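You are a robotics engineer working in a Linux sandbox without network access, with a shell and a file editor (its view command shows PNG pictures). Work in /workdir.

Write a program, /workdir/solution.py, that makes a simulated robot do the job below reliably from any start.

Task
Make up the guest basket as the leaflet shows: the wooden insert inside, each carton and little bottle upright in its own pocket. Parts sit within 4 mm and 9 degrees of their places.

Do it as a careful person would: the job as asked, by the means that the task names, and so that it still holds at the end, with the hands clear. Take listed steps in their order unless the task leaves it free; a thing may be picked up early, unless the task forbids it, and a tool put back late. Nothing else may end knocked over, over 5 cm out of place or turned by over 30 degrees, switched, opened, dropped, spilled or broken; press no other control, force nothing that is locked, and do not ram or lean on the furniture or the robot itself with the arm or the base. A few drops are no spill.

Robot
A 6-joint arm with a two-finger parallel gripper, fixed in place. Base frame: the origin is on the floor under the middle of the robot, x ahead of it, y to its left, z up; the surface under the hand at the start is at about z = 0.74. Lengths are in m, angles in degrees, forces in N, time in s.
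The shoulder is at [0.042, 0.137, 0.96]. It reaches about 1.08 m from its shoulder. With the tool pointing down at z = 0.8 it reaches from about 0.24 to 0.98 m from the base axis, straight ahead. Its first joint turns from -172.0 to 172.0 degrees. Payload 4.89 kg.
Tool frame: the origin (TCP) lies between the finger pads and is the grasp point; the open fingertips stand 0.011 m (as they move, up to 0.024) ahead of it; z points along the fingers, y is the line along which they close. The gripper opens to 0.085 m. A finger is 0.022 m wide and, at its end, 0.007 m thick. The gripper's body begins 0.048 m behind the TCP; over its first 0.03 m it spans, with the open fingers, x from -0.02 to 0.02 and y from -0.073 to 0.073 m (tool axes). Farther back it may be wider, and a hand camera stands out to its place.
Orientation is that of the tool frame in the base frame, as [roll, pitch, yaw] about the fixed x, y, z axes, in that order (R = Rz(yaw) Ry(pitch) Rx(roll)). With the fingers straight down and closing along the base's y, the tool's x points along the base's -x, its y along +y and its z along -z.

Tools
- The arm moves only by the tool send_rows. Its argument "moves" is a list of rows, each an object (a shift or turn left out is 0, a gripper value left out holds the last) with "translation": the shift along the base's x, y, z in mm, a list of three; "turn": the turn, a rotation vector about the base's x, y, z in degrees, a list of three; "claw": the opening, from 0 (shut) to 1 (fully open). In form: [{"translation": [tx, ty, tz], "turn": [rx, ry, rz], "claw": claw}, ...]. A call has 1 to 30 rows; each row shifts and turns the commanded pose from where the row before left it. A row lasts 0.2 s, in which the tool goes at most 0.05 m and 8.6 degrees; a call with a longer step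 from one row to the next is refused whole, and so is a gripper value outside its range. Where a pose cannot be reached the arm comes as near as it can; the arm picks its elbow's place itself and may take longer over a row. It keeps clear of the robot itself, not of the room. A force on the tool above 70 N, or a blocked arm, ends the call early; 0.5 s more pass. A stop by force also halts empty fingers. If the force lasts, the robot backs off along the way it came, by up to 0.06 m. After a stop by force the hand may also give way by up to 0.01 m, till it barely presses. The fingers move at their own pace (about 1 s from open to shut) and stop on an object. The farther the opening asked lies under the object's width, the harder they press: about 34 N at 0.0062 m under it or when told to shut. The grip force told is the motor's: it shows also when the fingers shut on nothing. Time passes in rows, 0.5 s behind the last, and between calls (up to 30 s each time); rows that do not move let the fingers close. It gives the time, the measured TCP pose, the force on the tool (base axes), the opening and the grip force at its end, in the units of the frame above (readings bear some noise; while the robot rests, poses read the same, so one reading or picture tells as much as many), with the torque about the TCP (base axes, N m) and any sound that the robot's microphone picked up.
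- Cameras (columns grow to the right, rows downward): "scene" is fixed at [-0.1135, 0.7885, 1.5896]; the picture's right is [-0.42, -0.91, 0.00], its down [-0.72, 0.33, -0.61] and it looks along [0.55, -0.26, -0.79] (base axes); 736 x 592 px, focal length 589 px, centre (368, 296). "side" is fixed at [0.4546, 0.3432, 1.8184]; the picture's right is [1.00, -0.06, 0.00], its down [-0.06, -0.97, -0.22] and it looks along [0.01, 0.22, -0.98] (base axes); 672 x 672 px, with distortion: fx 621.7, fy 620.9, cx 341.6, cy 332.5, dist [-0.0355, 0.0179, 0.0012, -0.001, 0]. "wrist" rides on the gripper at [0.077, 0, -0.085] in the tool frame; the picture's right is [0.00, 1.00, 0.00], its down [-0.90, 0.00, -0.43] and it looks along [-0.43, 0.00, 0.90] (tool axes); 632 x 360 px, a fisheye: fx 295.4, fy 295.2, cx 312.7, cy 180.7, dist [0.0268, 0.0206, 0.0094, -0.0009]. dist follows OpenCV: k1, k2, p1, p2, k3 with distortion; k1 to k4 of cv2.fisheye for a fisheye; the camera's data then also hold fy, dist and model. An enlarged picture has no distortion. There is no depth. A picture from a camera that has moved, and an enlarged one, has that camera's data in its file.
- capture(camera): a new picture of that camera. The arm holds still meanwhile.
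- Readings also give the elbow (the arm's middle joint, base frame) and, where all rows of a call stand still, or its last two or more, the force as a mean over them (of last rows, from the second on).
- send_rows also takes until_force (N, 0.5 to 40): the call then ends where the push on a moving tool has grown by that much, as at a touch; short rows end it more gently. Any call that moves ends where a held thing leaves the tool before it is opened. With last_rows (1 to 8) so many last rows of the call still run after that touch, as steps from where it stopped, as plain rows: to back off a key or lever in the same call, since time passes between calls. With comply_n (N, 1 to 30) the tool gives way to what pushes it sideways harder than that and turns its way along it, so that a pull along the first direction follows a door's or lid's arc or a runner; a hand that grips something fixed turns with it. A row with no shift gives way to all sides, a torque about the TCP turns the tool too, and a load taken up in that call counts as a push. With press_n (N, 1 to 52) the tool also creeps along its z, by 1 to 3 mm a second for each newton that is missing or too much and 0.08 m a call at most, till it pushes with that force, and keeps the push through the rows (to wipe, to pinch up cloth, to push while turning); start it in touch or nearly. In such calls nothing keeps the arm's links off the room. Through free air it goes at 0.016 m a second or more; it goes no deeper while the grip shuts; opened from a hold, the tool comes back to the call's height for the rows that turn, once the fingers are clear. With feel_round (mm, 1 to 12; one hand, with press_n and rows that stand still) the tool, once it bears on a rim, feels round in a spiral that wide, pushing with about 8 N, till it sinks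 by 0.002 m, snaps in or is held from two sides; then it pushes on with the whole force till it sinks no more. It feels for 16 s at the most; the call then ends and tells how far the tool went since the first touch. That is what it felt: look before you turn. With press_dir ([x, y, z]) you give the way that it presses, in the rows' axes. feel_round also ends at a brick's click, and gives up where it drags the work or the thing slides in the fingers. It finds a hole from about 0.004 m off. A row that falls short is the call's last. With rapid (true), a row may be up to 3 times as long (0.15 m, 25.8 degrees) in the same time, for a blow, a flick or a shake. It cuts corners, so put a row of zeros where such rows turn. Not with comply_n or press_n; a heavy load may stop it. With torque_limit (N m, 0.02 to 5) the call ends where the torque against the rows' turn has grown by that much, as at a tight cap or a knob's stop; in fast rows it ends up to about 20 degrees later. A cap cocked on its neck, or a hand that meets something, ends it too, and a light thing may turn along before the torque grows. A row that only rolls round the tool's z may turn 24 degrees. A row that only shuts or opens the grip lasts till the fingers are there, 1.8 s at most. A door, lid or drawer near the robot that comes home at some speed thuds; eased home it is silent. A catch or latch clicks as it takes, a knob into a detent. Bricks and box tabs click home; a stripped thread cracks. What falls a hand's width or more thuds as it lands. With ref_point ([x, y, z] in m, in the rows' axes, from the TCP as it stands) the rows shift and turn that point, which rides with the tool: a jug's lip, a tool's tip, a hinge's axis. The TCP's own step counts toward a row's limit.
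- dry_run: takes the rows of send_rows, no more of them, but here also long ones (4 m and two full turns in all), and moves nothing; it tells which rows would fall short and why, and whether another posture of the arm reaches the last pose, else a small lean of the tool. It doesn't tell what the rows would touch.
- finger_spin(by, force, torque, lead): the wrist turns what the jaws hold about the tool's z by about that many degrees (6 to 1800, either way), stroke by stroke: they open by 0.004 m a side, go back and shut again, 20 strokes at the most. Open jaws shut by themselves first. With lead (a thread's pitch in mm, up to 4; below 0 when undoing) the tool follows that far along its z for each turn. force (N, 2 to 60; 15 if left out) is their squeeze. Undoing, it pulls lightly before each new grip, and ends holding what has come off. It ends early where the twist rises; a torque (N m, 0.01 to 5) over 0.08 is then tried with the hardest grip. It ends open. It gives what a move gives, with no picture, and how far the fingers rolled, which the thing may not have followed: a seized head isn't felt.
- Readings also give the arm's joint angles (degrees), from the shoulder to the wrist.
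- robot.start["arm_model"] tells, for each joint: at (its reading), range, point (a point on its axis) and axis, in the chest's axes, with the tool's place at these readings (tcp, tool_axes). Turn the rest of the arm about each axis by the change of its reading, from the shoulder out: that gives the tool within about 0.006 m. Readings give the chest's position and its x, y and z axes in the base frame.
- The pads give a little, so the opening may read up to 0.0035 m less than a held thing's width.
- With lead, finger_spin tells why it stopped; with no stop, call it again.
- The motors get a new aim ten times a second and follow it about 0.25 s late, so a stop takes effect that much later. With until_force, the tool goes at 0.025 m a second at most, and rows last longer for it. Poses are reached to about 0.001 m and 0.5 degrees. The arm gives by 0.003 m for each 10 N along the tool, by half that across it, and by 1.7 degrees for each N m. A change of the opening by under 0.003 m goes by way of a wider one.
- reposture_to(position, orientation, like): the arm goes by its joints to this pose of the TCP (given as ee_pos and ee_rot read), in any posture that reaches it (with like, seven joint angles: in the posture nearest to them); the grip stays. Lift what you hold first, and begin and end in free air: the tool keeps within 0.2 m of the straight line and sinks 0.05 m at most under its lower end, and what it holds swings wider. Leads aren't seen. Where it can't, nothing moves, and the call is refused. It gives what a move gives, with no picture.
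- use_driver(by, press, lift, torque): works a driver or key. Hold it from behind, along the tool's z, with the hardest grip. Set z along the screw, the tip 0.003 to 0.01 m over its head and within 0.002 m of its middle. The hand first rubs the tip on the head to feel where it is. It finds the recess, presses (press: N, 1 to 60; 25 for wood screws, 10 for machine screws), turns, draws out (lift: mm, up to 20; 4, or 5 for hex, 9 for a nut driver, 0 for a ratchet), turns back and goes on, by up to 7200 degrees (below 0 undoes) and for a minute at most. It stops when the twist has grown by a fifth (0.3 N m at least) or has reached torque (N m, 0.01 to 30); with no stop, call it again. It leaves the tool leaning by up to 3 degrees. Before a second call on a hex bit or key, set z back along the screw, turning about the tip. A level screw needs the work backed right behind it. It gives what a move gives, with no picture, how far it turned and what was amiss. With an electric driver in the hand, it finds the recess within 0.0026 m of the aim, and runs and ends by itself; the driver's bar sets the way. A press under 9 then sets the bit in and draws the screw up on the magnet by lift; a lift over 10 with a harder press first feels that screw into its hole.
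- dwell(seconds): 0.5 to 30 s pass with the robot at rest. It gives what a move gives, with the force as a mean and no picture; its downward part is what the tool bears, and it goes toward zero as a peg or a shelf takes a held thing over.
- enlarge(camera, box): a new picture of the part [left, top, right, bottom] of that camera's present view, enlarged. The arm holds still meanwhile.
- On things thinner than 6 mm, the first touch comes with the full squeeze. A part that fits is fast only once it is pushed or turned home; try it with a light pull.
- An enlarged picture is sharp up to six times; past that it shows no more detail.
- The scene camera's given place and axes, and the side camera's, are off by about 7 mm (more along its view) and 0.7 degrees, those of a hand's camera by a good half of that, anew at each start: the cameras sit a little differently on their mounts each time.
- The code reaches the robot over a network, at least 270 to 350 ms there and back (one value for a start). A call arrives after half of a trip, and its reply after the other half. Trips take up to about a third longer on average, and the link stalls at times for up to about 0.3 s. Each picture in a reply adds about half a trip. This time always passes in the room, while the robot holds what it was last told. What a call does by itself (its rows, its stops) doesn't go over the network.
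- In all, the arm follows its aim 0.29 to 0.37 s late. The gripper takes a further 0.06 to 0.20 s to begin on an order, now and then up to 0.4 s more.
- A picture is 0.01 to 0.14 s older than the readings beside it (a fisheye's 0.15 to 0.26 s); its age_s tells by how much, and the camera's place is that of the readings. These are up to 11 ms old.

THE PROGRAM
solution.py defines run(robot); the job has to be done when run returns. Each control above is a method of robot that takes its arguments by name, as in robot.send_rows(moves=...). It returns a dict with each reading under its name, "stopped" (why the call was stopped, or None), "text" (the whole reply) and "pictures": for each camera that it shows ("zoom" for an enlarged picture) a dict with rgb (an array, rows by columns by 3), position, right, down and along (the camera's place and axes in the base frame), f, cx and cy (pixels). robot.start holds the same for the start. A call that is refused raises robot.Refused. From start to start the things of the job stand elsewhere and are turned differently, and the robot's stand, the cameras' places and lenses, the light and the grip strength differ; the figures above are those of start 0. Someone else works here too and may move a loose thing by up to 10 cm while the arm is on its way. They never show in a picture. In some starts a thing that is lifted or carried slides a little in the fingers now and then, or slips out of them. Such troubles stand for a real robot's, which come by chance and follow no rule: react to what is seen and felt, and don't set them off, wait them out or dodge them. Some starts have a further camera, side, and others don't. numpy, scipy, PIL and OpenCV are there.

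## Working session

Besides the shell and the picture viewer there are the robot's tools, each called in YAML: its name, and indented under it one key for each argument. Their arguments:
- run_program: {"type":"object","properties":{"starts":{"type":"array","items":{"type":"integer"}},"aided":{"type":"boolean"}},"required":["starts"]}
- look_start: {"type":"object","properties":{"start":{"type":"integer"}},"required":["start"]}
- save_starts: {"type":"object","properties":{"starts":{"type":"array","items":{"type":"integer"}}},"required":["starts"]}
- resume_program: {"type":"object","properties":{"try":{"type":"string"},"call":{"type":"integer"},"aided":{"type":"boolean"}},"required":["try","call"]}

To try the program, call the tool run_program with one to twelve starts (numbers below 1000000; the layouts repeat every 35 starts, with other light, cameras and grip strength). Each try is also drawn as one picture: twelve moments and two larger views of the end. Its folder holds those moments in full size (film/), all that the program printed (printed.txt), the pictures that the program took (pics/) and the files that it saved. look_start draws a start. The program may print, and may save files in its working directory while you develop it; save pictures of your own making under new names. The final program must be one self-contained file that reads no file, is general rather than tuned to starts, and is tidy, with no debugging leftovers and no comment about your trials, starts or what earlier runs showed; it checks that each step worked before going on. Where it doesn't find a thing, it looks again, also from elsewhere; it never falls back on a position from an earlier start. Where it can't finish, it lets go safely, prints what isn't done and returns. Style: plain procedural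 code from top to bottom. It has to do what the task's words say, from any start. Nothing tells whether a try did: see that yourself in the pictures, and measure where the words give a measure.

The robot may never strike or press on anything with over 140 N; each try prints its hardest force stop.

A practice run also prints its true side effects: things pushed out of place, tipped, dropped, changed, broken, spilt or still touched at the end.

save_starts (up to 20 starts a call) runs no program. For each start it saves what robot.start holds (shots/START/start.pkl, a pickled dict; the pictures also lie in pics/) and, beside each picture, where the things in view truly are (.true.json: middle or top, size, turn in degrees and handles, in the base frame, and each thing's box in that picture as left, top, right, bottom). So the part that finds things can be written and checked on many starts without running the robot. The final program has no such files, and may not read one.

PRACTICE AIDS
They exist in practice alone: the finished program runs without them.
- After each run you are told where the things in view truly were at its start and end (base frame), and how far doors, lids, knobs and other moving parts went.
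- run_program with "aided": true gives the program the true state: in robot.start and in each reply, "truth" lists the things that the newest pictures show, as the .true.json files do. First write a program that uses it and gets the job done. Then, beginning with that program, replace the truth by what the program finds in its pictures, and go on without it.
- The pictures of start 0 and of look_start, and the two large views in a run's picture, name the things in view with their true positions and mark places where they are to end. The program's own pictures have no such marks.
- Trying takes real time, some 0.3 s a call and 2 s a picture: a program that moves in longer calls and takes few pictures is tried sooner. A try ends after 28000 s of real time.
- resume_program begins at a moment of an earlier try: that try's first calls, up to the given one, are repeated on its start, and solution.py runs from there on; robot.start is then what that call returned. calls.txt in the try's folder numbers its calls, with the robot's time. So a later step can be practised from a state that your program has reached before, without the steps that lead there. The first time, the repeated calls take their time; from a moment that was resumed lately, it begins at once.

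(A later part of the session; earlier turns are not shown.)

```bash
cd /workdir && cat src/c4_find.py
```

```text
# ---------------------------------------------------------------- finding things

LEVEL, LOOSE, GRIPPED = np.array([1, 1, 0, 0, 0, 1]), np.ones(6), np.array([1, 0.1, 1, 0.1, 1.5, 0.1])
PLAUSIBLE, CONVINCING = 0.5, 0.66  # ratings


def scores(name, poses, views):
    """How well the colours in the pictures go with each of many poses; for one alone, hidden parts are left out."""
    inset, total = 3.0 * max(1, extent(name) / 100), 0
    for colour, rows in edges(name, False):
        points, face, beyond, outward, _ = rows.astype(np.float32).transpose(1, 0, 2)
        gain, count = np.zeros((2, len(poses)))
        for view in views:
            local = (inverse(camera(view)) @ poses).astype(np.float32)
            eyes = -np.einsum("nij,ni->nj", local[:, :3, :3], local[:, :3, 3])
            least = np.linalg.norm(eyes, axis=1)[:, None] * grazing(rows)
            owner, row = np.nonzero((eyes @ face.T - dots(points, face) > least) &
                                    (eyes @ beyond.T - dots(points, beyond) <= least))
            places = (local[:, :3, :3] @ points.T + local[:, :3, 3:])[owner, :, row]
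            across = (local[:, :3, :3] @ outward.T)[owner, :, row]
            across -= places * (dots(across, places) / dots(places, places))[:, None]
            inner, outer = (pixels_of(view, places + side * unit(across)) for side in (-inset, inset))
            shown = lookup(view["clear"], inner) * (places[:, 2] > 20)
            if len(poses) == 1:
                shown = shown * in_sight(view, moved(camera(view), places), skip=(name,))
            step = lookup(view["tones"], inner) - lookup(view["tones"], outer)
            match = lookup(likeness(view, colour), inner) * (1 - 0.4 * lookup(likeness(view, colour), outer))
            gain += np.bincount(owner, shown * match * (1 - 0.02 / (dots(step, step) + 0.025)), len(poses))
            count += np.bincount(owner, shown, len(poses))
        total += np.sqrt((gain + 1) / (count + 4))
    return (total / len(edges(name, False))) ** 2


def best_first(name, poses, views):
    marks = [scores(name, poses[first:first + 1000], views) for first in range(0, len(poses), 1000)]
    return poses[np.argsort(-np.concatenate(marks))]


def frames(shifts, turns):
    poses = np.tile(np.eye(4), (len(turns), 1, 1))
    poses[:, :3, :3] = Rotation.from_rotvec(turns, degrees=True).as_matrix()
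    poses[:, :3, 3] = shifts
    return poses


def climb(name, poses, views, spread, pivot=None):
    """Improve each pose by trying others near it. Gives them best first."""
    random = np.random.default_rng(0)
    pivots = np.array([frame(middle(name, pose)) if pivot is None else pivot for pose in poses])
    for scale in np.geomspace(1, 0.25, 7):
        steps = random.normal(size=(10 * np.count_nonzero(spread), 6)) * spread * scale
        steps[0] = 0
        tried = pivots[:, None] @ frames(steps[:, :3], steps[:, 3:]) @ (np.linalg.inv(pivots) @ poses)[:, None]
        marks = scores(name, tried.reshape(-1, 4, 4), views).reshape(len(poses), -1)
        poses = tried[np.arange(len(poses)), marks.argmax(axis=1)]
    return poses[np.argsort(-marks.max(axis=1))]


def landmarks(name):
    """The patches by which a thing is spotted: colour, middle and radius."""
    if name == "basket":
        return [("cane", np.array([0, 0, 25.0]), 100.0)]
    if name == "leaflet":
        x, y, radius = DRAWINGS[-1]
        return [("print", moved(frame(turn=(LEAFLET_SLOPE, 0, 0)), (x, y, 0)), radius)]
    return [(colour, centre[:3, 3], np.sort(half)[1:].mean()) for (_, centre, half), colour in painted(name)
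            if colour not in ("white", "dark")]


def spots(view, colour, radius):
    """The directions in which a picture shows patches of this colour and size."""
    eye = camera(view)
    radius *= view["f"] * max(0.5, -eye[2, 2]) / max(80, eye[2, 3] - TABLE - 30)
    shrink = max(1, radius / 5)
    image = likeness(view, colour).astype(np.float32) * view["clear"]
    image = cv2.resize(image, None, fx=1 / shrink, fy=1 / shrink, interpolation=cv2.INTER_AREA)
    near, far = (cv2.GaussianBlur(image, (0, 0), part * radius / shrink) for part in (0.5, 1.5))
    blobs = near - 0.8 * far
    rows, columns = np.nonzero((blobs >= cv2.dilate(blobs, np.ones((5, 5)))) & (blobs > 0.08))
    best = np.argsort(-blobs[rows, columns])[:16]
    pixels = (np.c_[columns, rows][best] + 0.5) * shrink - 0.5
    return np.c_[(pixels - view["centre"]) / view["f"], np.ones(len(best))] @ eye[:3, :3].T


def at_heights(view, ray, heights):
    eye = camera(view)[:3, 3]
    return eye + ray * ((heights - eye[2]) / min(ray[2], -1e-3))[:, None]


def mismatch(name, a, b):
    """How far two poses of a thing are apart, its symmetries aside: (mm, degrees)."""
    turn = lean(a, b) if name in BOTTLES else min(size(turn_between(a @ spin, b)) for spin in symmetries(name))
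    return size(middle(name, a) - middle(name, b)), turn


def distinct(name, poses, count, within):
    chosen, turn = [], np.degrees(1.5 * within / min(extent(name), 60))
    for pose in poses[:40 * count]:
        if len(chosen) < count and not any(np.less(mismatch(name, pose, other), (within, turn)).all() for other in chosen):
            chosen.append(pose)
    return np.array(chosen)


def possible(name, poses):
    """Those of many poses that have a thing within reach, over the table and not inside another."""
    _, centre, half = solids(name)[0]
    middles = (poses @ centre)[:, :3, 3]
    fine = np.hypot(middles[:, 0] - AXIS[0], middles[:, 1]) < 1400
    if name == "insert" and "basket" in world:
        fine &= depth_outside("basket", world["basket"], poses[:, :3, 3]) > -3
    if name in POCKETS:
        fine &= middles[:, 2] - np.abs(poses[:, 2, 2]) * half[2] > TABLE - 5
        for other in set(world) - {name}:
            fine &= depth_outside(other, world[other], middles) > (0 if other == "insert" else half.min() - 3)
    return poses[fine]


def level_guesses(name, views):
    """Poses, standing or lying on the table, that put one of a thing's landmarks on a like patch in a picture."""
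    stances = np.array([frame((0, 0, TABLE), (0, 0, spin)) @ rest for rest in resting(name)
                        for spin in range(0, 1 if name in BOTTLES and rest[2, 2] ** 2 > 0.5 else 360,
                                          10 if extent(name) > 60 else 20)])
    found = [np.zeros((0, 4, 4))]
    if name == "insert" and "basket" in world:
        found.append(home(name) @ frames((0, 0, 0), np.outer(np.arange(0, 360, 10), (0, 0, 1))))
    for view, (colour, centre, radius) in product(views, landmarks(name)):
        marks = stances[:, :3, :3] @ centre + stances[:, :3, 3]
        heights, level = np.unique(np.round(marks[:, 2]), return_inverse=True)
        for ray in spots(view, colour, radius):
            places, poses = at_heights(view, ray, heights), stances.copy()
            poses[:, :2, 3] += (places[level] - marks)[:, :2]
            found.append(poses[in_sight(view, places, skip=(name,))[level]])
    return np.vstack(found)


def loose_guesses(name, views):
    """Poses turned every way, with a landmark at a place where several pictures show its colour."""
    found = [np.zeros((0, 4, 4))]
    turned = frames((0, 0, 0), Rotation.random(150 if name in BOTTLES else 2500, 0).as_rotvec(degrees=True))
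    for colour, centre, radius in landmarks(name):
        heights = TABLE + np.arange(8, 100 + extent(name), 6)
        places = [at_heights(view, ray, heights) for view in views for ray in spots(view, colour, radius)]
        if not places:
            continue
        places, agreed = np.vstack(places), 0
        for view in views:
            patch = moved(camera(view), circle(7) * radius / 2) - camera(view)[:3, 3]
            match = lookup(likeness(view, colour), project(view, places[:, None] + patch)).mean(axis=1)
            agreed += np.where(in_sight(view, places, skip=(name,)), match - 0.3, 0)
        chosen = []
        for place in places[np.argsort(-agreed)[:300]]:
            if len(chosen) < (12 if name in BOTTLES else 5) and all(size(place - other) > radius * 0.7 for other in chosen):
                chosen.append(place)
                found.append(frame(place) @ turned @ frame(-centre))
    return np.vstack(found)


def rated(name, pose, views, freedom, reach, pivot=None):
    """A pose fitted to the pictures, how well they bear it out and how much of the thing they show."""
    pose, seen = fit(name, pose, views, frame(middle(name, pose)) if pivot is None else pivot, freedom * reach, reach)
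    share = max(seen["share"]) if seen else 0.0
    rating = (0.6 * support(seen) + 0.4 * scores(name, pose[None], views)[0]) * min(1, 0.6 + share)
    return {"pose": pose, "rating": rating, "share": share}


def candidates(name, views, guesses, freedom):
    """The few guesses that go best with the pictures, improved and rated."""
    rough, poses = max(5, extent(name) / 8), possible(name, guesses)
    for _ in range(2 if freedom is LOOSE else 1):
        if not len(poses):
            return []
        poses = distinct(name, best_first(name, poses, views), 14, rough)
        poses = climb(name, poses, views, freedom * (rough, rough, rough, 8, 8, 8))
        if freedom is LOOSE and name not in BOTTLES:
            spins = frames((0, 0, 0), np.outer(np.arange(0, 360, 12), (0, 0, 1)))
            poses = best_first(name, (poses[:5, None] @ spins).reshape(-1, 4, 4), views)
        poses = possible(name, poses)
    found = [rated(name, pose, views, freedom, rough * 0.7) for pose in distinct(name, poses, 5, rough)]
    return [option for option in found if len(possible(name, option["pose"][None]))]


def is_level(name, pose):
    """Whether a thing rests flat on the table or, the insert, on the basket's floor."""
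    heights = (TABLE, TABLE + BASKET_FLOOR) if name == "insert" else (TABLE,)
    return any(np.allclose(pose[2], rest[2] + (0, 0, 0, height), atol=1e-3)
               for rest, height in product(resting(name), heights))


def riders(name):
    """The things that are in the basket or on the insert."""
    if name not in ("basket", "insert") or name not in world:
        return []
    radius = 95 if name == "basket" else 70
    return [other for other in set(world) - {"leaflet", "basket", name}
            if size(moved(inverse(world[name]), middle(other, world[other]))[:2]) < radius]


def observe(name, views):
    """Find a thing in the pictures, first where it is thought to be. True if they show it."""
    options, before = [], world.get(name)
    if before is None and name in POCKETS and "insert" in world:
        options.append(rated(name, home(name), views, LOOSE, 2.5))
    if before is not None:
        options.append(rated(name, before, views, LEVEL if is_level(name, before) else LOOSE, 4))
        options[0]["rating"] += 0.04
    searches = [(level_guesses, LEVEL)] + [(loose_guesses, LOOSE)] * (name not in ("leaflet", "basket") and len(views) > 1)
    for guesses, freedom in searches:
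        if max([0] + [option["rating"] for option in options]) < CONVINCING:
            found = candidates(name, views, guesses(name, views), freedom)
            options += [dict(option, rating=option["rating"] - 0.04 * (freedom is LOOSE)) for option in found]
    best = max(options, key=lambda option: option["rating"], default={"rating": 0})
    note("observe", name, options, best)
    if best["rating"] < PLAUSIBLE:
        return False
    pose = best["pose"]
    if before is not None and name in ("basket", "insert"):
        pose = min((pose @ spin for spin in symmetries(name)), key=lambda spun: size(turn_between(spun, before)))
        for other in riders(name):
            world[other] = pose @ inverse(before) @ world[other]
    world[name] = pose
    return True


def observe_grip(views):
    """Find the held thing, which may have slid and pivoted in the fingers. True if the pictures show it."""
    name, pose = state["held"], state["tool"] @ state["grip"]
    pivot = state["tool"] @ frame((0, 0, fingertip(state["opening"]) - 12))
    options = [rated(name, pose, views, GRIPPED, 4, pivot)]
    options[0]["rating"] += 0.02
    steps = np.array(list(product(range(-12, 13, 6), [0], range(-6, 19, 6), [0], range(-80, 81, 4), [0])), float)
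    tried = pivot @ frames(steps[:, :3], steps[:, 3:]) @ inverse(pivot) @ pose
    tried = climb(name, distinct(name, best_first(name, tried, views), 4, 4), views, np.array([2, 0, 2, 0, 2, 0]), pivot)
    options += [rated(name, start, views, GRIPPED, 3, pivot) for start in distinct(name, tried, 3, 3)]
    if max(option["rating"] for option in options) < CONVINCING:
        tried = climb(name, np.array([option["pose"] for option in options]), views, np.array([3, 2, 3, 12, 6, 12]), pivot)
        options += [rated(name, start, views, LOOSE, 3, pivot) for start in tried[:2]]
        for option in options[-2:]:
            option["rating"] -= 0.06
    best = max(options, key=lambda option: option["rating"])
    note("grip", name, options, best)
    if best["rating"] >= PLAUSIBLE:
        state["grip"] = inverse(state["tool"]) @ best["pose"]
    return best["rating"] >= PLAUSIBLE


def calibrate(views, names, reach):
    """Correct one camera's place: the hand's by the way things move between views, the other by where they are."""
    riding = views[0]["source"] == "wrist"
    for name in names:
        if name in world and is_level(name, world[name]):
            pose = fit(name, world[name], views, world[name], LEVEL * (5 if riding else 0.3), reach, True)[0]
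            world[name] = pose if riding else world[name]


def calibrate_scene(view):
    """Find the scene camera's place from the things that the hand's camera has found."""
    shifts = []
    for name in {"basket", "insert", *CARTONS} & set(world):
        grid = np.array(list(product(range(-40, 41, 5), range(-40, 41, 5), [0])), float)
        shifts.append(scores(name, frames(grid, 0 * grid) @ world[name], [view]))
    if shifts:
        state["mounts"]["scene"] = shifted(state["mounts"]["scene"], -grid[np.sum(shifts, axis=0).argmax()])
    for reach in (8, 3):
        state["doubts"]["scene"] = MOUNT_DOUBTS["scene"]
        calibrate([view], ["insert", "basket", *CARTONS, *BOTTLES], reach)
```

```bash
cd /workdir && cat src/d_plan.py src/f_task.py
```

```text
# ---------------------------------------------------------------- choosing a grasp

PICK_PLAYS, PLACE_PLAYS = (13, 7), (8, 3.5)  # how much wider than a thing the fingers may stand


@lru_cache(None)
def grasps(name):
    """Ways to hold a thing: (cost, width, the tool's pose in the thing's frame), cheapest first."""
    if name == "insert":
        sides = [(0, 19.0, frame((0, 12, 0), (0, 0, spin))) for spin in range(0, 360, 15)]
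        levels, reaches = [(0, 55)], [(0, 9), (0.5, 6)]
    elif name in BOTTLES:
        sides = [(0, 23.6, frame())]
        levels, reaches = [(0, 46), (1, 36), (2, 26)], [(0, 9), (0.3, 5), (1, 1)]
    else:
        _, width, depth, height = CARTONS[name]
        offsets = (0,) if is_long(name) else (0, -7, 7, -14, 14)
        sides = [(abs(x) / 20, depth, frame((x, 0, 0))) for x in offsets] + [(1, width, frame(turn=(0, 0, 90)))]
        levels = [(0, height - 10), (0.5, height - 22), (2, height / 2)]
        if is_long(name):
            levels = [(0, height - 22), (0.3, height - 36), (0.6, height - 50), (1, height - 10), (2, height / 2)]
        reaches = [(0, 9), (0.3, 6), (0.6, 1.5), (0.8, -1.8)]
    found = []
    for side_cost, width, side in sides:
        for tilt in (0, 15, 30, 45, 60, 75, 90, 135, -15, -30, -45, -90):
            for level_cost, level in levels:
                for reach_cost, reach in reaches:
                    grasp = side @ frame((0, 0, level), (0, -tilt, 0)) @ DOWN @ frame((0, 0, reach - fingertip(width)))
                    found.append((side_cost + level_cost + reach_cost + abs(tilt) / 20 + (tilt < 0), width, grasp))
    return sorted(found, key=lambda way: way[0])


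@lru_cache(None)
def symmetries(name):
    period = 360 if name in ("insert", "leaflet") else 15 if name in BOTTLES else 180
    return [frame(turn=(0, 0, spin)) for spin in range(0, 360, period)]


def hand_fit(name, pose, tool, width, plays):
    """How well the hand goes down to a thing at this pose: (cost, opening, the wrist's roll), or None."""
    if tool[2, 2] > -0.45 or not reachable(tool) or not reachable(raised(tool, 110)):
        return None
    angles = joints(tool)
    strain = abs(angles[5]) / 150 + max(0, 35 - angles[2]) / 20 + max(0, abs(angles[4] - 90) - 45) / 15
    for rank, play in enumerate(plays):
        points, margins = robot_points(tool, width + play, width)
        if (points[:, 2] - margins).min() < TABLE + 1.2 or gap_to(name, pose, points, margins) < 1.0:
            return None
        room = gap(points, margins, skip=(name,))
        if room > 1.0:
            return strain + rank + max(0, 9 - room) / 3, width + play, angles[5]
    return None


def hand_fits(name, pose, index, plays, known):
    """The fits of one grasp to a thing at this pose, over the thing's symmetries."""
    key = (pose.tobytes(), index, plays)
    if key not in known:
        _, width, grasp = grasps(name)[index]
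        fits = [(hand_fit(name, pose, pose @ spin @ grasp, width, plays), spin) for spin in symmetries(name)]
        known[key] = [(*fit, spin) for fit, spin in fits if fit]
    return known[key]


def plan_move(name, start, goals, known, limit=np.inf):
    """The best grasp that takes a thing from its start to one of the goals, given as (cost, pose)."""
    best = None
    for index, (grasp_cost, width, grasp) in enumerate(grasps(name)):
        for goal_cost, goal in goals:
            if grasp_cost + goal_cost >= limit or not hand_fits(name, start, index, PICK_PLAYS, known):
                continue
            for place_cost, release, end_roll, end_spin in hand_fits(name, goal, index, PLACE_PLAYS, known):
                for pick_cost, opening, roll, spin in hand_fits(name, start, index, PICK_PLAYS, known):
                    cost = grasp_cost + goal_cost + pick_cost + place_cost + abs(roll - end_roll) / 300
                    if cost < limit:
                        limit = cost
                        best = {"grasp": spin @ grasp, "goal": goal @ end_spin @ inverse(spin), "width": width,
                                "opening": opening, "release": release, "cost": cost}
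    return best


def home_base(name):
    return world["basket" if name == "insert" else "insert"]


def home(name):
    if name == "insert":
        return raised(world["basket"], BASKET_FLOOR)
    return world["insert"] @ frame((*POCKETS[name], POCKET_FLOOR))


def home_goals(name):
    """The poses in which a thing may be set down in its place."""
    pose = home(name)
    if name == "insert":
        away = unit(pose[:3, 3] * (1, 1, 0))
        turned = [pose @ frame(turn=(0, 0, spin)) for spin in (0, 180)]
        return [(2 * (1 - goal[:3, 1] @ away), goal) for goal in turned]
    goals = [(0, pose)]
    if is_long(name):
        # Leant outward within its pocket's play, a long carton leaves room for a finger beside its neighbour.
        outward = np.sign(POCKETS[name][0])
        goals.append((1.5, pose @ frame((0, 0, 11), (0, 3.5 * outward, 0)) @ frame((0, 0, -10))))
    return goals


def resting(name):
    """The ways in which a thing can rest on a level surface, with its middle over the origin."""
    if name not in POCKETS:
        return [frame()]
    half = solids(name)[0][2]
    poses = [frame(), frame((0, half[2], half[1]), (90, 0, 0))]
    if name in CARTONS:
        poses.append(frame((-half[2], 0, half[0]), (0, 90, 0)))
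    return poses + [frame((0, 0, 2 * half[2]), (180, 0, 0))]


def free_spots(name):
    """Places on the table, among those where things stood, that are roomy and in easy reach."""
    outline = cv2.convexHull(np.array(state["ground"], np.float32))
    here = middle(name, world[name])
    spots = []
    for x in np.arange(outline[..., 0].min(), outline[..., 0].max(), 30):
        for y in np.arange(outline[..., 1].min(), outline[..., 1].max(), 30):
            out = np.hypot(x - AXIS[0], y)
            if cv2.pointPolygonTest(outline, (float(x), float(y)), False) < 0 or not 420 < out < 830:
                continue
            spot = np.array([x, y, TABLE + 30])
            room = min(min(distance(solid, moved(inverse(pose), [spot]))[0] for solid in solids(other))
                       for other, pose in world.items() if other != name)
            if room > extent(name) + 15:
                spots.append((size(spot - here) / 4 - min(room - extent(name), 90), x, y))
    chosen = []
    for _, x, y in sorted(spots):
        if all(np.hypot(x - a, y - b) > 80 for a, b in chosen):
            chosen.append((x, y))
    return chosen[:5]


def plan_detour(name, known):
    """A move to a free place on the table from which the thing can be taken home."""
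    for rest in resting(name)[1:2] if is_long(name) else resting(name)[:2]:
        for x, y in free_spots(name):
            goals = []
            for spin in (0,) if name in BOTTLES and lean(rest) < 1 else range(0, 360, 30):
                goal = frame((x, y, TABLE), (0, 0, heading((x - AXIS[0], y)) + spin)) @ rest
                onward = plan_move(name, goal, home_goals(name), known, limit=12)
                if onward and gap(moved(goal, hull(name)), skip=(name,)) > 15:
                    goals.append((onward["cost"], goal))
            plan = plan_move(name, world[name], goals, known)
            if plan:
                return plan
    return None


# ---------------------------------------------------------------- the job

def survey(robot):
    scene = robot.start["pictures"]["scene"]
    eye, along = np.array(scene["position"]) * 1000, np.array(scene["along"])
    centre = heading(eye + along * (TABLE - eye[2]) / along[2] - AXIS)
    side = np.sign(wrapped(heading(state["tool"][:3, 3] - AXIS) - centre)) or 1
    views = []
    for index, swing in enumerate((30, 2, -26)[::int(side)]):
        for elevation in (72, 44)[::1 - 2 * (index % 2)]:
            eye = moved(frame((AXIS[0], 0, TABLE), (0, 0, centre + swing)), (500, 0, 540))
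            if travel(aimed(eye, centre + swing, elevation, 0)):
                views.append(snap())
    find_all(views)


def in_place(name):
    if name not in world:
        return False
    off = size((middle(name, world[name]) - middle(name, home(name))))
    return off < 3.0 and lean(world[name]) < 4


def take(name, plan):
    """Look at a thing from right above its grasp, grip it and lift it. True if it is in the hand."""
    before = world[name]
    if not travel(raised(before @ plan["grasp"], 130 if is_long(name) else 95), plan["opening"]):
        return False
    if not observe(snap(), name) or size(middle(name, world[name]) - middle(name, before)) > 8:
        return False
    tool = world[name] @ plan["grasp"]
    follow([[raised(tool, 30)]], step=30)
    settle(raised(tool, 30))
    if not feel(tool, 6):
        follow([[raised(state["tool"], 60)]])
        return False
    settle(tool)
    set_fingers(0)
    if not -4.5 < state["opening"] - plan["width"] < 2:
        set_fingers(plan["opening"])
        follow([[raised(state["tool"], 60)]])
        return False
    grip = inverse(state["tool"]) @ world.pop(name)
    state["held"], state["grip"], state["width"] = name, grip, plan["width"]
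    return True


def still_held():
    if state["held"] and state["opening"] < state["width"] - 6:
        state["held"] = None
    return state["held"] is not None


def put(name, plan, at_home):
    base = "basket" if name == "insert" else "insert"
    relative = inverse(world[base]) @ plan["goal"]
    mouth = 62.0 if name == "insert" else INSERT_TOP - POCKET_FLOOR if at_home else 4.0
    for attempt in range(4):
        if at_home and is_long(name):
            view = look(insert_marks(), 330)
            if not still_held():
                return
            if view:
                observe(view, base)
        goal = world[base] @ relative if at_home else plan["goal"]
        arrived = travel(raised(goal @ inverse(state["grip"]), CARRY - goal[2, 3]))
        if not still_held():
            return
        if not arrived:
            continue
        view = snap()
        observe_grip(view)
        if at_home and not is_long(name):
            observe(view, base)
        if at_home and size((world[base] @ relative - goal)[:3, 3]) > 8:
            continue
        goal = world[base] @ relative if at_home else plan["goal"]
        tool = goal @ inverse(state["grip"])
        follow([[shifted(tool, (0, 0, state["tool"][2, 3] - tool[2, 3]))], [raised(tool, mouth + 7)]], step=20)
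        settle(raised(tool, mouth + 7), state["grip"][:3, 3])
        touched = not feel(raised(tool, -2.5), 4, step=3 if name != "insert" else 5)
        if not still_held():
            return
        short = (state["tool"] @ state["grip"])[2, 3] - goal[2, 3]
        note("put", name, touched, short, state["force"])
        if short < 3:
            break
        follow([[raised(state["tool"], mouth + 10 - short)]], step=20)
    world[name] = state["tool"] @ state["grip"]
    state["held"] = None
    set_fingers(plan["release"])
    follow([[raised(state["tool"], 40)]], step=14)
    follow([[raised(state["tool"], 60)]])
    view = look(moved(world[name], hull(name)[::9]), 430) if is_long(name) and at_home else snap()
    observe(view, name)


def insert_marks():
    return moved(world["insert"], [(x, y, INSERT_TOP) for x in (-65, -25, -9, 9, 25, 65) for y in (-33, -13)] +
                 [(-23, -69, INSERT_TOP), (23, -69, INSERT_TOP)])


def deliver(name):
    for attempt in range(7):
        if name not in world:
            search(name)
        if name not in world:
            return False
        if in_place(name):
            return True
        known = {}
        plan = plan_move(name, world[name], home_goals(name), known)
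        at_home = plan is not None
        plan = plan or plan_detour(name, known)
        if plan is None:
            return False
        note("plan", name, at_home, plan["cost"], lean(plan["grasp"], DOWN), plan["grasp"][:3, 3])
        if take(name, plan):
            put(name, plan, at_home)
    return in_place(name)


def run(robot):
    state.update(robot=robot, held=None)
    read(robot.start)
    survey(robot)
    state["ground"] = [middle(name, pose)[:2] for name, pose in world.items() if name != "leaflet"]
    calibrate()
    for name in sum(STEPS, []):
        if not deliver(name):
            print("not done:", name)
    tops = np.array([moved(world[n], (0, 0, 2 * solids(n)[0][2][2])) for n in POCKETS if n in world])
    first = look(tops, 430)
    look(tops, 430, avoid=[first])
```

```bash
cd /workdir && cat dev/data.py dev/stub.py dev/scene_log.py tmp/cal2.py tmp/f_old.py; ls runs; ls runs/012_start5 | head -80
```

```text
import sys,glob,pickle,time,os,json
for f in ['a_model','b_motion','c_camera','c2_looks','c3_fit','c4_find','d_plan']:
    if os.path.exists(f'/workdir/src/{f}.py'): exec(compile(open(f'/workdir/src/{f}.py').read(),f,'exec'))
np.set_printoptions(precision=2, suppress=True, linewidth=200)
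def note(*a): pass
def from_truth(n,t):
    c=np.array(t['centre'])*1000; h=t['size'][2]*1000
    if n=='leaflet': return frame((c[0],c[1],TABLE),(0,0,t['yaw']))@frame((0,-96,0))
    if t['tilt']==90 and is_long(n):
        c[2]=TABLE+CARTONS[n][2]/2; return frame(c,(0,0,t['yaw']))@frame(turn=(-90,0,0))@frame((0,0,-CARTONS[n][3]/2))
    if t['tilt']>1: return None
    return frame((c[0],c[1],t['foot_top_z'][0]*1000),(0,0,t['yaw']))
def files(run): return sorted(glob.glob(f'/workdir/runs/{run}/v*.pkl'))
def meta(f): return pickle.load(open(f,'rb'))
def begin(run):
    state.update(casts={'wrist':[],'scene':[]},doubts=dict(MOUNT_DOUBTS),held=None); world.clear()
    d=meta(files(run)[0]); m=MOUNT.copy(); m[:3,:3]=(inverse(d['tool'])@given_pose(d))[:3,:3]
    state['mounts']={'wrist':m}
    S=sorted(glob.glob(f'/workdir/runs/{run}/s*.pkl'))
    if S: state['mounts']['scene']=given_pose(meta(S[0]))
def load(f,truth=True):
    d=meta(f); d['rgb']=cv2.imread(f[:-3]+'png')[:,:,::-1].copy()
    state.update(tool=d['tool'],opening=d['opening'],held=d['held'],grip=d['grip'])
    d['true']={n:from_truth(n,t) for n,t in d['truth'].items()}
    if truth:
        world.clear(); world.update(d['world'])
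        world.update({n:p for n,p in d['true'].items() if p is not None and n!=d['held']})
    v=make_view(d.get('source','scene' if os.path.basename(f)[0]=='s' else 'wrist'),d); v['d']=d; v['rgb']=d['rgb']
    return v
def bright(rgb): return (255*(rgb[:,:,::-1]/255.)**.6).astype(np.uint8).copy()
def sheet(ims,cols,out='tmp/a.jpg',sc=1):
    ims=[cv2.resize(i,None,fx=sc,fy=sc,interpolation=cv2.INTER_AREA) for i in ims]
    while len(ims)%cols: ims.append(np.zeros_like(ims[0]))
    cv2.imwrite(out,np.vstack([np.hstack(ims[i:i+cols]) for i in range(0,len(ims),cols)]),[1,88])
RUNS=['010_start0','010_start1']+[f'011_start{i}' for i in range(2,14)]
def draw(v,name,pose,im=None,k=1):
    im=bright(v['rgb']) if im is None else im
    s=edges_seen(name,pose,v,0)
    if s:
        g=np.minimum((s['weights']*(np.abs(s['offsets'])<1+.5*s['scale'][:,None])).max(1)/.3,1)
        for u,q in zip(project(v,s['points']),g): cv2.circle(im,tuple(int(round(x*16)) for x in u*k+(k-1)/2),16,(0,int(255*q),int(255*(1-q))),-1,cv2.LINE_AA,4)
    return im
def crop(v,name,pose,size_=300,pad=1.25):
    u=project(v,moved(pose,hull(name) if name not in('basket',) else circle(12)*125+(0,0,60))); c=(u.min(0)+u.max(0))/2; h=max(20,min(316,(u.max(0)-u.min(0)).max()/2*pad)); k=size_/2/h
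    M=np.array([[k,0,size_/2-k*c[0]],[0,k,size_/2-k*c[1]]]); im=cv2.warpAffine(bright(v['rgb']),M,(size_,size_),flags=cv2.INTER_CUBIC)
    s=edges_seen(name,pose,v,0)
    if s:
        g=np.minimum((s['weights']*(np.abs(s['offsets'])<1+.5*s['scale'][:,None])).max(1)/.3,1)
        for p,q in zip(project(v,s['points'])@M[:,:2].T+M[:,2],g): cv2.circle(im,tuple(int(round(x*16)) for x in p),14,(0,int(255*q),int(255*(1-q))),-1,cv2.LINE_AA,4)
    return im
def label(im,t): cv2.putText(im,t,(3,13),0,0.42,(0,0,0),3); cv2.putText(im,t,(3,13),0,0.42,(0,255,255),1); return im
def offs(a,b):
    return np.r_[a[:3,3]-b[:3,3],turn_between(b,a)]


import pickle, time
np.set_printoptions(precision=1, suppress=True, linewidth=200)
NAMES={'guest basket':'basket','wooden insert':'insert','guest soap carton':'soap','shower cap carton':'shower cap','dental kit carton':'dental kit','comb carton':'comb','guest shampoo miniature':'shampoo','guest conditioner miniature':'conditioner','guest bath gel miniature':'bath gel','guest lotion miniature':'lotion','leaflet':'leaflet'}
LOG={'n':0,'clock':0}
def note(*a): print('[%5.1f]'%LOG['clock'],*[round(float(x),2) if isinstance(x,float) else x for x in a])
def from_truth(t):
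    n=NAMES[t['name']]; c=np.array(t['centre'])*1000; h=t['size'][2]*1000
    if n=='leaflet': return n,frame((c[0],c[1],TABLE),(0,0,t['yaw']))@frame((0,-96,0))
    if t['tilt']>45:
        p=frame(c,(0,0,t['yaw']))@frame(turn=(-90,0,0))@frame((0,0,-h/2)); return n,p
    return n,frame((c[0],c[1],t['foot_top_z'][0]*1000),(0,0,t['yaw']))
_read=read
def read(reply):
    LOG['clock']=reply['clock']; s=_read(reply)
    if s and 'as was asked' not in s: note('STOP',s,state['force'])
    for t in reply.get('truth') or []:
        n=NAMES[t['name']]; c=np.array(t['centre'])*1000
        if n==state.get('held'):
            rel=moved(inverse(state['tool']),c); old=LOG.get('rel')
            if old is not None and old[0]==n and size(rel-old[1])>1.8: note('!! SLID',n,rel-old[1],'tilt',t['tilt'],'vs',lean(state['tool']@state['grip']),'opening',state['opening'])
            LOG['rel']=(n,rel); LOG.pop(n,None)
        else:
            if n in LOG and size(c-LOG[n])>2.5: note('!! MOVED',n,c-LOG[n],'tilt',t['tilt'],'hand at',state['tool'][:3,3]-LOG[n])
            LOG[n]=c
    if not state.get('held'): LOG.pop('rel',None)
    if 'sound' in reply['text'] or 'hear' in reply['text']: note('TEXT',reply['text'][-300:])
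    return s
def snap(zoom=1):
    h=180//zoom
    r=state["robot"].enlarge(camera="wrist", box=[316-h,180-h,316+h,180+h]); p=r["pictures"]["zoom"]
    v=make_view(p); v['truth']={NAMES[t['name']]:t for t in r['truth']}
    import inspect
    tag=inspect.stack()[1].function
    if tag=='look': tag+='_'+inspect.stack()[2].function
    d={k:p[k] for k in p if k!='rgb'}; d.update(tool=state['tool'],opening=state['opening'],held=state['held'],grip=state.get('grip'),world=dict(world),truth=v['truth'],tag=tag,clock=LOG['clock'])
    pickle.dump(d,open('v%03d.pkl'%LOG['n'],'wb')); cv2.imwrite('v%03d.png'%LOG['n'],p['rgb'][:,:,::-1]); LOG['n']+=1
    return v
def find_all(views):
    for v in views:
        for n,t in v['truth'].items(): world[n]=from_truth(t)[1]
    if 'leaflet' not in world:
        for t in state['robot'].start['truth']:
            if t['name']=='leaflet': world['leaflet']=from_truth(t)[1]
    note('found',len(world),'leaflet' in world)
def calibrate():
    views=[]
    for rg in (400,200,200,200,330):
        v=look(insert_marks(),rg,avoid=views)
        if v: views.append(v); observe(v,'insert')
        else: note('no view',rg)
def observe(view,name):
    for n,t in view['truth'].items():
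        if n==state['held']: continue
        p=from_truth(t)[1]
        if n in world:
            d=size(middle(n,p)-middle(n,world[n]))
            if d>3: note('  seen',n,'moved' if d>3 else '',middle(n,p)-middle(n,world[n]),'tilt',t['tilt'],'yaw',t['yaw'],'z',t['foot_top_z'])
            if n in BOTTLES and t['tilt']<45: p[:3,:3]=frame(turn=(0,0,heading(world[n][:3,0])))[:3,:3]
        world[n]=p
    if name not in view['truth']: world.pop(name,None); note('  not seen',name)
    return name in view['truth']
def observe_grip(view):
    n=state['held']; t=view['truth'].get(n)
    if t is None: note('  held not in truth'); return
    p=state['tool']@state['grip']; c=middle(n,p) if n!='insert' else moved(p,(0,0,33))
    d=np.array(t['centre'])*1000-c
    if size(d)>1.6 or abs(t['tilt']-lean(p))>1.2: note('  in hand',n,d,'tilt',t['tilt'],'vs',lean(p),'yaw',t['yaw'],'vs',heading(p[:3,0]),'opening',state['opening'])
    if size(d)>1.2: state['grip']=inverse(state['tool'])@shifted(p,d)
def search(name):
    note('search',name); survey(state['robot'])

_snap=snap
def scene_log(points,tag):
    sc=state['robot'].start['pictures']['scene']
    A=np.stack([sc['right'],sc['down'],sc['along']],1); l=(points-np.array(sc['position'])*1000)@A
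    u=l[:,:2]/l[:,2:]*sc['f']+(sc['cx'],sc['cy']); H,W=sc['rgb'].shape[:2]
    h=int(min(H/2,max(62,np.ptp(u,axis=0).max()/2+15))); c=np.clip((u.min(0)+u.max(0))/2,h,(W-h,H-h)).astype(int)
    r=state['robot'].enlarge(camera='scene',box=[int(c[0]-h),int(c[1]-h),int(c[0]+h),int(c[1]+h)]); p=r['pictures']['zoom']
    d={k:p[k] for k in p if k!='rgb'}; d.update(tool=state['tool'],opening=state['opening'],held=state['held'],grip=state.get('grip'),world=dict(world),truth={NAMES[t['name']]:t for t in r['truth']},tag=tag,clock=LOG['clock'],half=h)
    pickle.dump(d,open('s%03d.pkl'%(LOG['n']-1),'wb')); cv2.imwrite('s%03d.png'%(LOG['n']-1),p['rgb'][:,:,::-1])
def snap(zoom=1):
    v=_snap(zoom)
    if LOG['n']==7: scene_log(np.array([middle(n,p) for n,p in world.items() if n!='leaflet']),'all'); 
    elif state['held']:
        n=state['held']; pts=moved(state['tool']@state['grip'],hull(n))
        b='basket' if n=='insert' else 'insert'
        if size(pts.mean(0)[:2]-world[b][:2,3])<120: pts=np.vstack([pts,moved(world[b],circle(12)*79+(0,0,26))])
        scene_log(pts,'held')
    return v
def note(*a): print('[%5.1f]'%LOG['clock'],*[round(float(x),2) if isinstance(x,float) else x for x in a],file=open('log.txt','a'))
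exec(open('dev/data.py').read())
LAST={}
def note(k,n,o,b): LAST[n]=b['rating']
M={}
for r in sys.argv[2:]:
    run='012_start'+r; begin(run); F=files(run); t0=time.time()
    V=[load(f,False) for f in F[:6]]; T={}
    for v in V: T.update(v['d']['true'])
    for n in ('leaflet','basket','insert'): observe(n,V)
    for reach in (6,3):
        state['doubts']['wrist']=MOUNT_DOUBTS['wrist']; calibrate(V,['insert','basket'],reach)
    for n in ['leaflet',*list(CARTONS)[::-1],*BOTTLES]: observe(n,V)
    state['doubts']['wrist']=MOUNT_DOUBTS['wrist']; calibrate(V,['insert','basket',*CARTONS,*BOTTLES],2)
    for n in T: observe(n,V)
    print(run,'%.0fs'%(time.time()-t0),' '.join('%s %.0f %.1f'%(n[:4],100*LAST[n],mismatch(n,world[n],T[n])[0] if n in world else -1) for n in T))
    m1=state['mounts']['wrist']; print('  doubt',np.linalg.norm(state['doubts']['wrist'],axis=1))
    s=load(F[6].replace('/v0','/s0'),False); s0=state['mounts']['scene']; calibrate_scene(s); s1=state['mounts']['scene']
    print('  scene',offs(inverse(s0)@s1,np.eye(4)),' '.join('%s %.0f'%(n[:4],100*rated(n,world[n],[s],LEVEL*0.01,1)['rating']) for n in T))
    C=[load(f,False) for f in F[6:11]]; C=[v for v in C if 'insert' in v['d']['true'] and size((v['d']['true']['insert']-T['insert'])[:3,3])<2]
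    if C:
        p=world['insert']; e=[offs(rated('insert',p,[v],LEVEL,3)['pose'],T['insert'])[:2].round(1).tolist() for v in C]
        state['doubts']['wrist']=state['doubts']['wrist']*3; calibrate(C,['insert'],2)
        print('  close',e,'mount change',offs(inverse(m1)@state['mounts']['wrist'],np.eye(4)))
    M[run]=dict(mounts={'wrist':m1,'scene':s1},fine=state['mounts']['wrist'],casts=state['casts'],doubts=state['doubts'],leaflet=world.get('leaflet'))
pickle.dump(M,open(sys.argv[1],'wb'))


# ---------------------------------------------------------------- the job

def survey(robot):
    scene = robot.start["pictures"]["scene"]
    eye, along = np.array(scene["position"]) * 1000, np.array(scene["along"])
    centre = heading(eye + along * (TABLE - eye[2]) / along[2] - AXIS)
    side = np.sign(wrapped(heading(state["tool"][:3, 3] - AXIS) - centre)) or 1
    views = []
    for swing, out, elevation, roll in [(-30, 560, 74, -50), (-18, 440, 50, 0), (-2, 560, 74, 60), (6, 440, 48, 0), (22, 560, 74, -60), (30, 440, 52, 0)][::-int(side)]:
        eye = moved(frame((AXIS[0], 0, TABLE), (0, 0, centre + swing)), (out, 0, 540))
        if travel(aimed(eye, centre + swing, elevation, 0) @ MOUNT @ frame(turn=(0, 0, roll)) @ inverse(MOUNT)):
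            views.append(snap())
        else: note('no survey view', swing)
    find_all(views)


def in_place(name):
    if name not in world:
        return False
    off = size((middle(name, world[name]) - middle(name, home(name))))
    return off < 3.0 and lean(world[name]) < 4


def take(name, plan):
    """Look at a thing from right above its grasp, grip it and lift it. True if it is in the hand."""
    before = world[name]
    if not travel(raised(before @ plan["grasp"], 130 if is_long(name) else 95), plan["opening"]):
        return False
    if not observe(snap(), name) or size(middle(name, world[name]) - middle(name, before)) > 8:
        return False
    tool = world[name] @ plan["grasp"]
    follow([[raised(tool, 30)]], step=30)
    settle(raised(tool, 30))
    if not feel(tool, 6):
        follow([[raised(state["tool"], 60)]])
        return False
    settle(tool)
    set_fingers(0)
    if not -4.5 < state["opening"] - plan["width"] < 2:
        set_fingers(plan["opening"])
        follow([[raised(state["tool"], 60)]])
        return False
    grip = inverse(state["tool"]) @ world.pop(name)
    state["held"], state["grip"], state["width"] = name, grip, plan["width"]
    return True


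def still_held():
    if state["held"] and state["opening"] < state["width"] - 6:
        state["held"] = None
    return state["held"] is not None


def put(name, plan, at_home):
    base = "basket" if name == "insert" else "insert"
    relative = inverse(world[base]) @ plan["goal"]
    mouth = 62.0 if name == "insert" else INSERT_TOP - POCKET_FLOOR if at_home else 4.0
    for attempt in range(4):
        if at_home and is_long(name):
            view = look(insert_marks(), 330)
            if not still_held():
                return
            if view:
                observe(view, base)
        goal = world[base] @ relative if at_home else plan["goal"]
        arrived = travel(raised(goal @ inverse(state["grip"]), CARRY - goal[2, 3]))
        if not still_held():
            return
        if not arrived:
            continue
        view = snap()
        observe_grip(view)
        if at_home and not is_long(name):
            observe(view, base)
        if at_home and size((world[base] @ relative - goal)[:3, 3]) > 8:
            continue
        goal = world[base] @ relative if at_home else plan["goal"]
        tool = goal @ inverse(state["grip"])
        follow([[shifted(tool, (0, 0, state["tool"][2, 3] - tool[2, 3]))], [raised(tool, mouth + 7)]], step=20)
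        settle(raised(tool, mouth + 7), state["grip"][:3, 3])
        snap()
        touched = not feel(raised(tool, -2.5), 4, step=3 if name != "insert" else 5)
        if not still_held():
            return
        short = (state["tool"] @ state["grip"])[2, 3] - goal[2, 3]
        note("put", name, touched, short, state["force"])
        if short < 3:
            break
        follow([[raised(state["tool"], mouth + 10 - short)]], step=20)
    world[name] = state["tool"] @ state["grip"]
    state["held"] = None
    set_fingers(plan["release"])
    follow([[raised(state["tool"], 40)]], step=14)
    follow([[raised(state["tool"], 60)]])
    view = look(moved(world[name], hull(name)[::9]), 430) if is_long(name) and at_home else snap()
    observe(view, name)


def insert_marks():
    return moved(world["insert"], [(x, y, INSERT_TOP) for x in (-65, -25, -9, 9, 25, 65) for y in (-33, -13)] +
                 [(-23, -69, INSERT_TOP), (23, -69, INSERT_TOP)])


def deliver(name):
    for attempt in range(7):
        if name not in world:
            search(name)
        if name not in world:
            return False
        if in_place(name):
            return True
        known = {}
        plan = plan_move(name, world[name], home_goals(name), known)
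        at_home = plan is not None
        plan = plan or plan_detour(name, known)
        if plan is None:
            return False
        note("plan", name, at_home, plan["cost"], lean(plan["grasp"], DOWN), plan["grasp"][:3, 3])
        if take(name, plan):
            put(name, plan, at_home)
    return in_place(name)


def run(robot):
    state.update(robot=robot, held=None)
    read(robot.start)
    survey(robot)
    state["ground"] = [middle(name, pose)[:2] for name, pose in world.items() if name != "leaflet"]
    calibrate()
    for name in sum(STEPS, []):
        if not deliver(name):
            print("not done:", name)
    tops = np.array([moved(world[n], (0, 0, 2 * solids(n)[0][2][2])) for n in POCKETS if n in world])
    first = look(tops, 430)
    look(tops, 430, avoid=[first])
002_start1
004_start0
005_start0
006_start0
007_start0
008_start0
009_start0
010_start0
010_start1
011_start10
011_start11
011_start12
011_start13
011_start2
011_start3
011_start4
011_start5
011_start6
011_start7
011_start8
011_start9
012_start11
012_start14
012_start15
012_start16
012_start17
012_start18
012_start5
012_start8
calls.txt
film
film.png
log.txt
pics
printed.txt
s006.pkl
s006.png
s009.pkl
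s009.png
s010.pkl
s010.png
s013.pkl
s013.png
s014.pkl
s014.png
s017.pkl
s017.png
s018.pkl
s018.png
s021.pkl
s021.png
s022.pkl
s022.png
s025.pkl
s025.png
s026.pkl
s026.png
s029.pkl
s029.png
s030.pkl
s030.png
s033.pkl
s033.png
s034.pkl
s034.png
s037.pkl
s037.png
s038.pkl
s038.png
s039.pkl
s039.png
s042.pkl
s042.png
s043.pkl
s043.png
s044.pkl
s044.png
s045.pkl
s045.png
s046.pkl
s046.png
s047.pkl
s047.png
s048.pkl
s048.png
s049.pkl
s049.png
s050.pkl
s050.png
s051.pkl
s051.png
s052.pkl
s052.png
s053.pkl
s053.png
s056.pkl
s056.png
s057.pkl
s057.png
s064.pkl
s064.png
s065.pkl
s065.png
s066.pkl
s066.png
s067.pkl
s067.png
s068.pkl
s068.png
```

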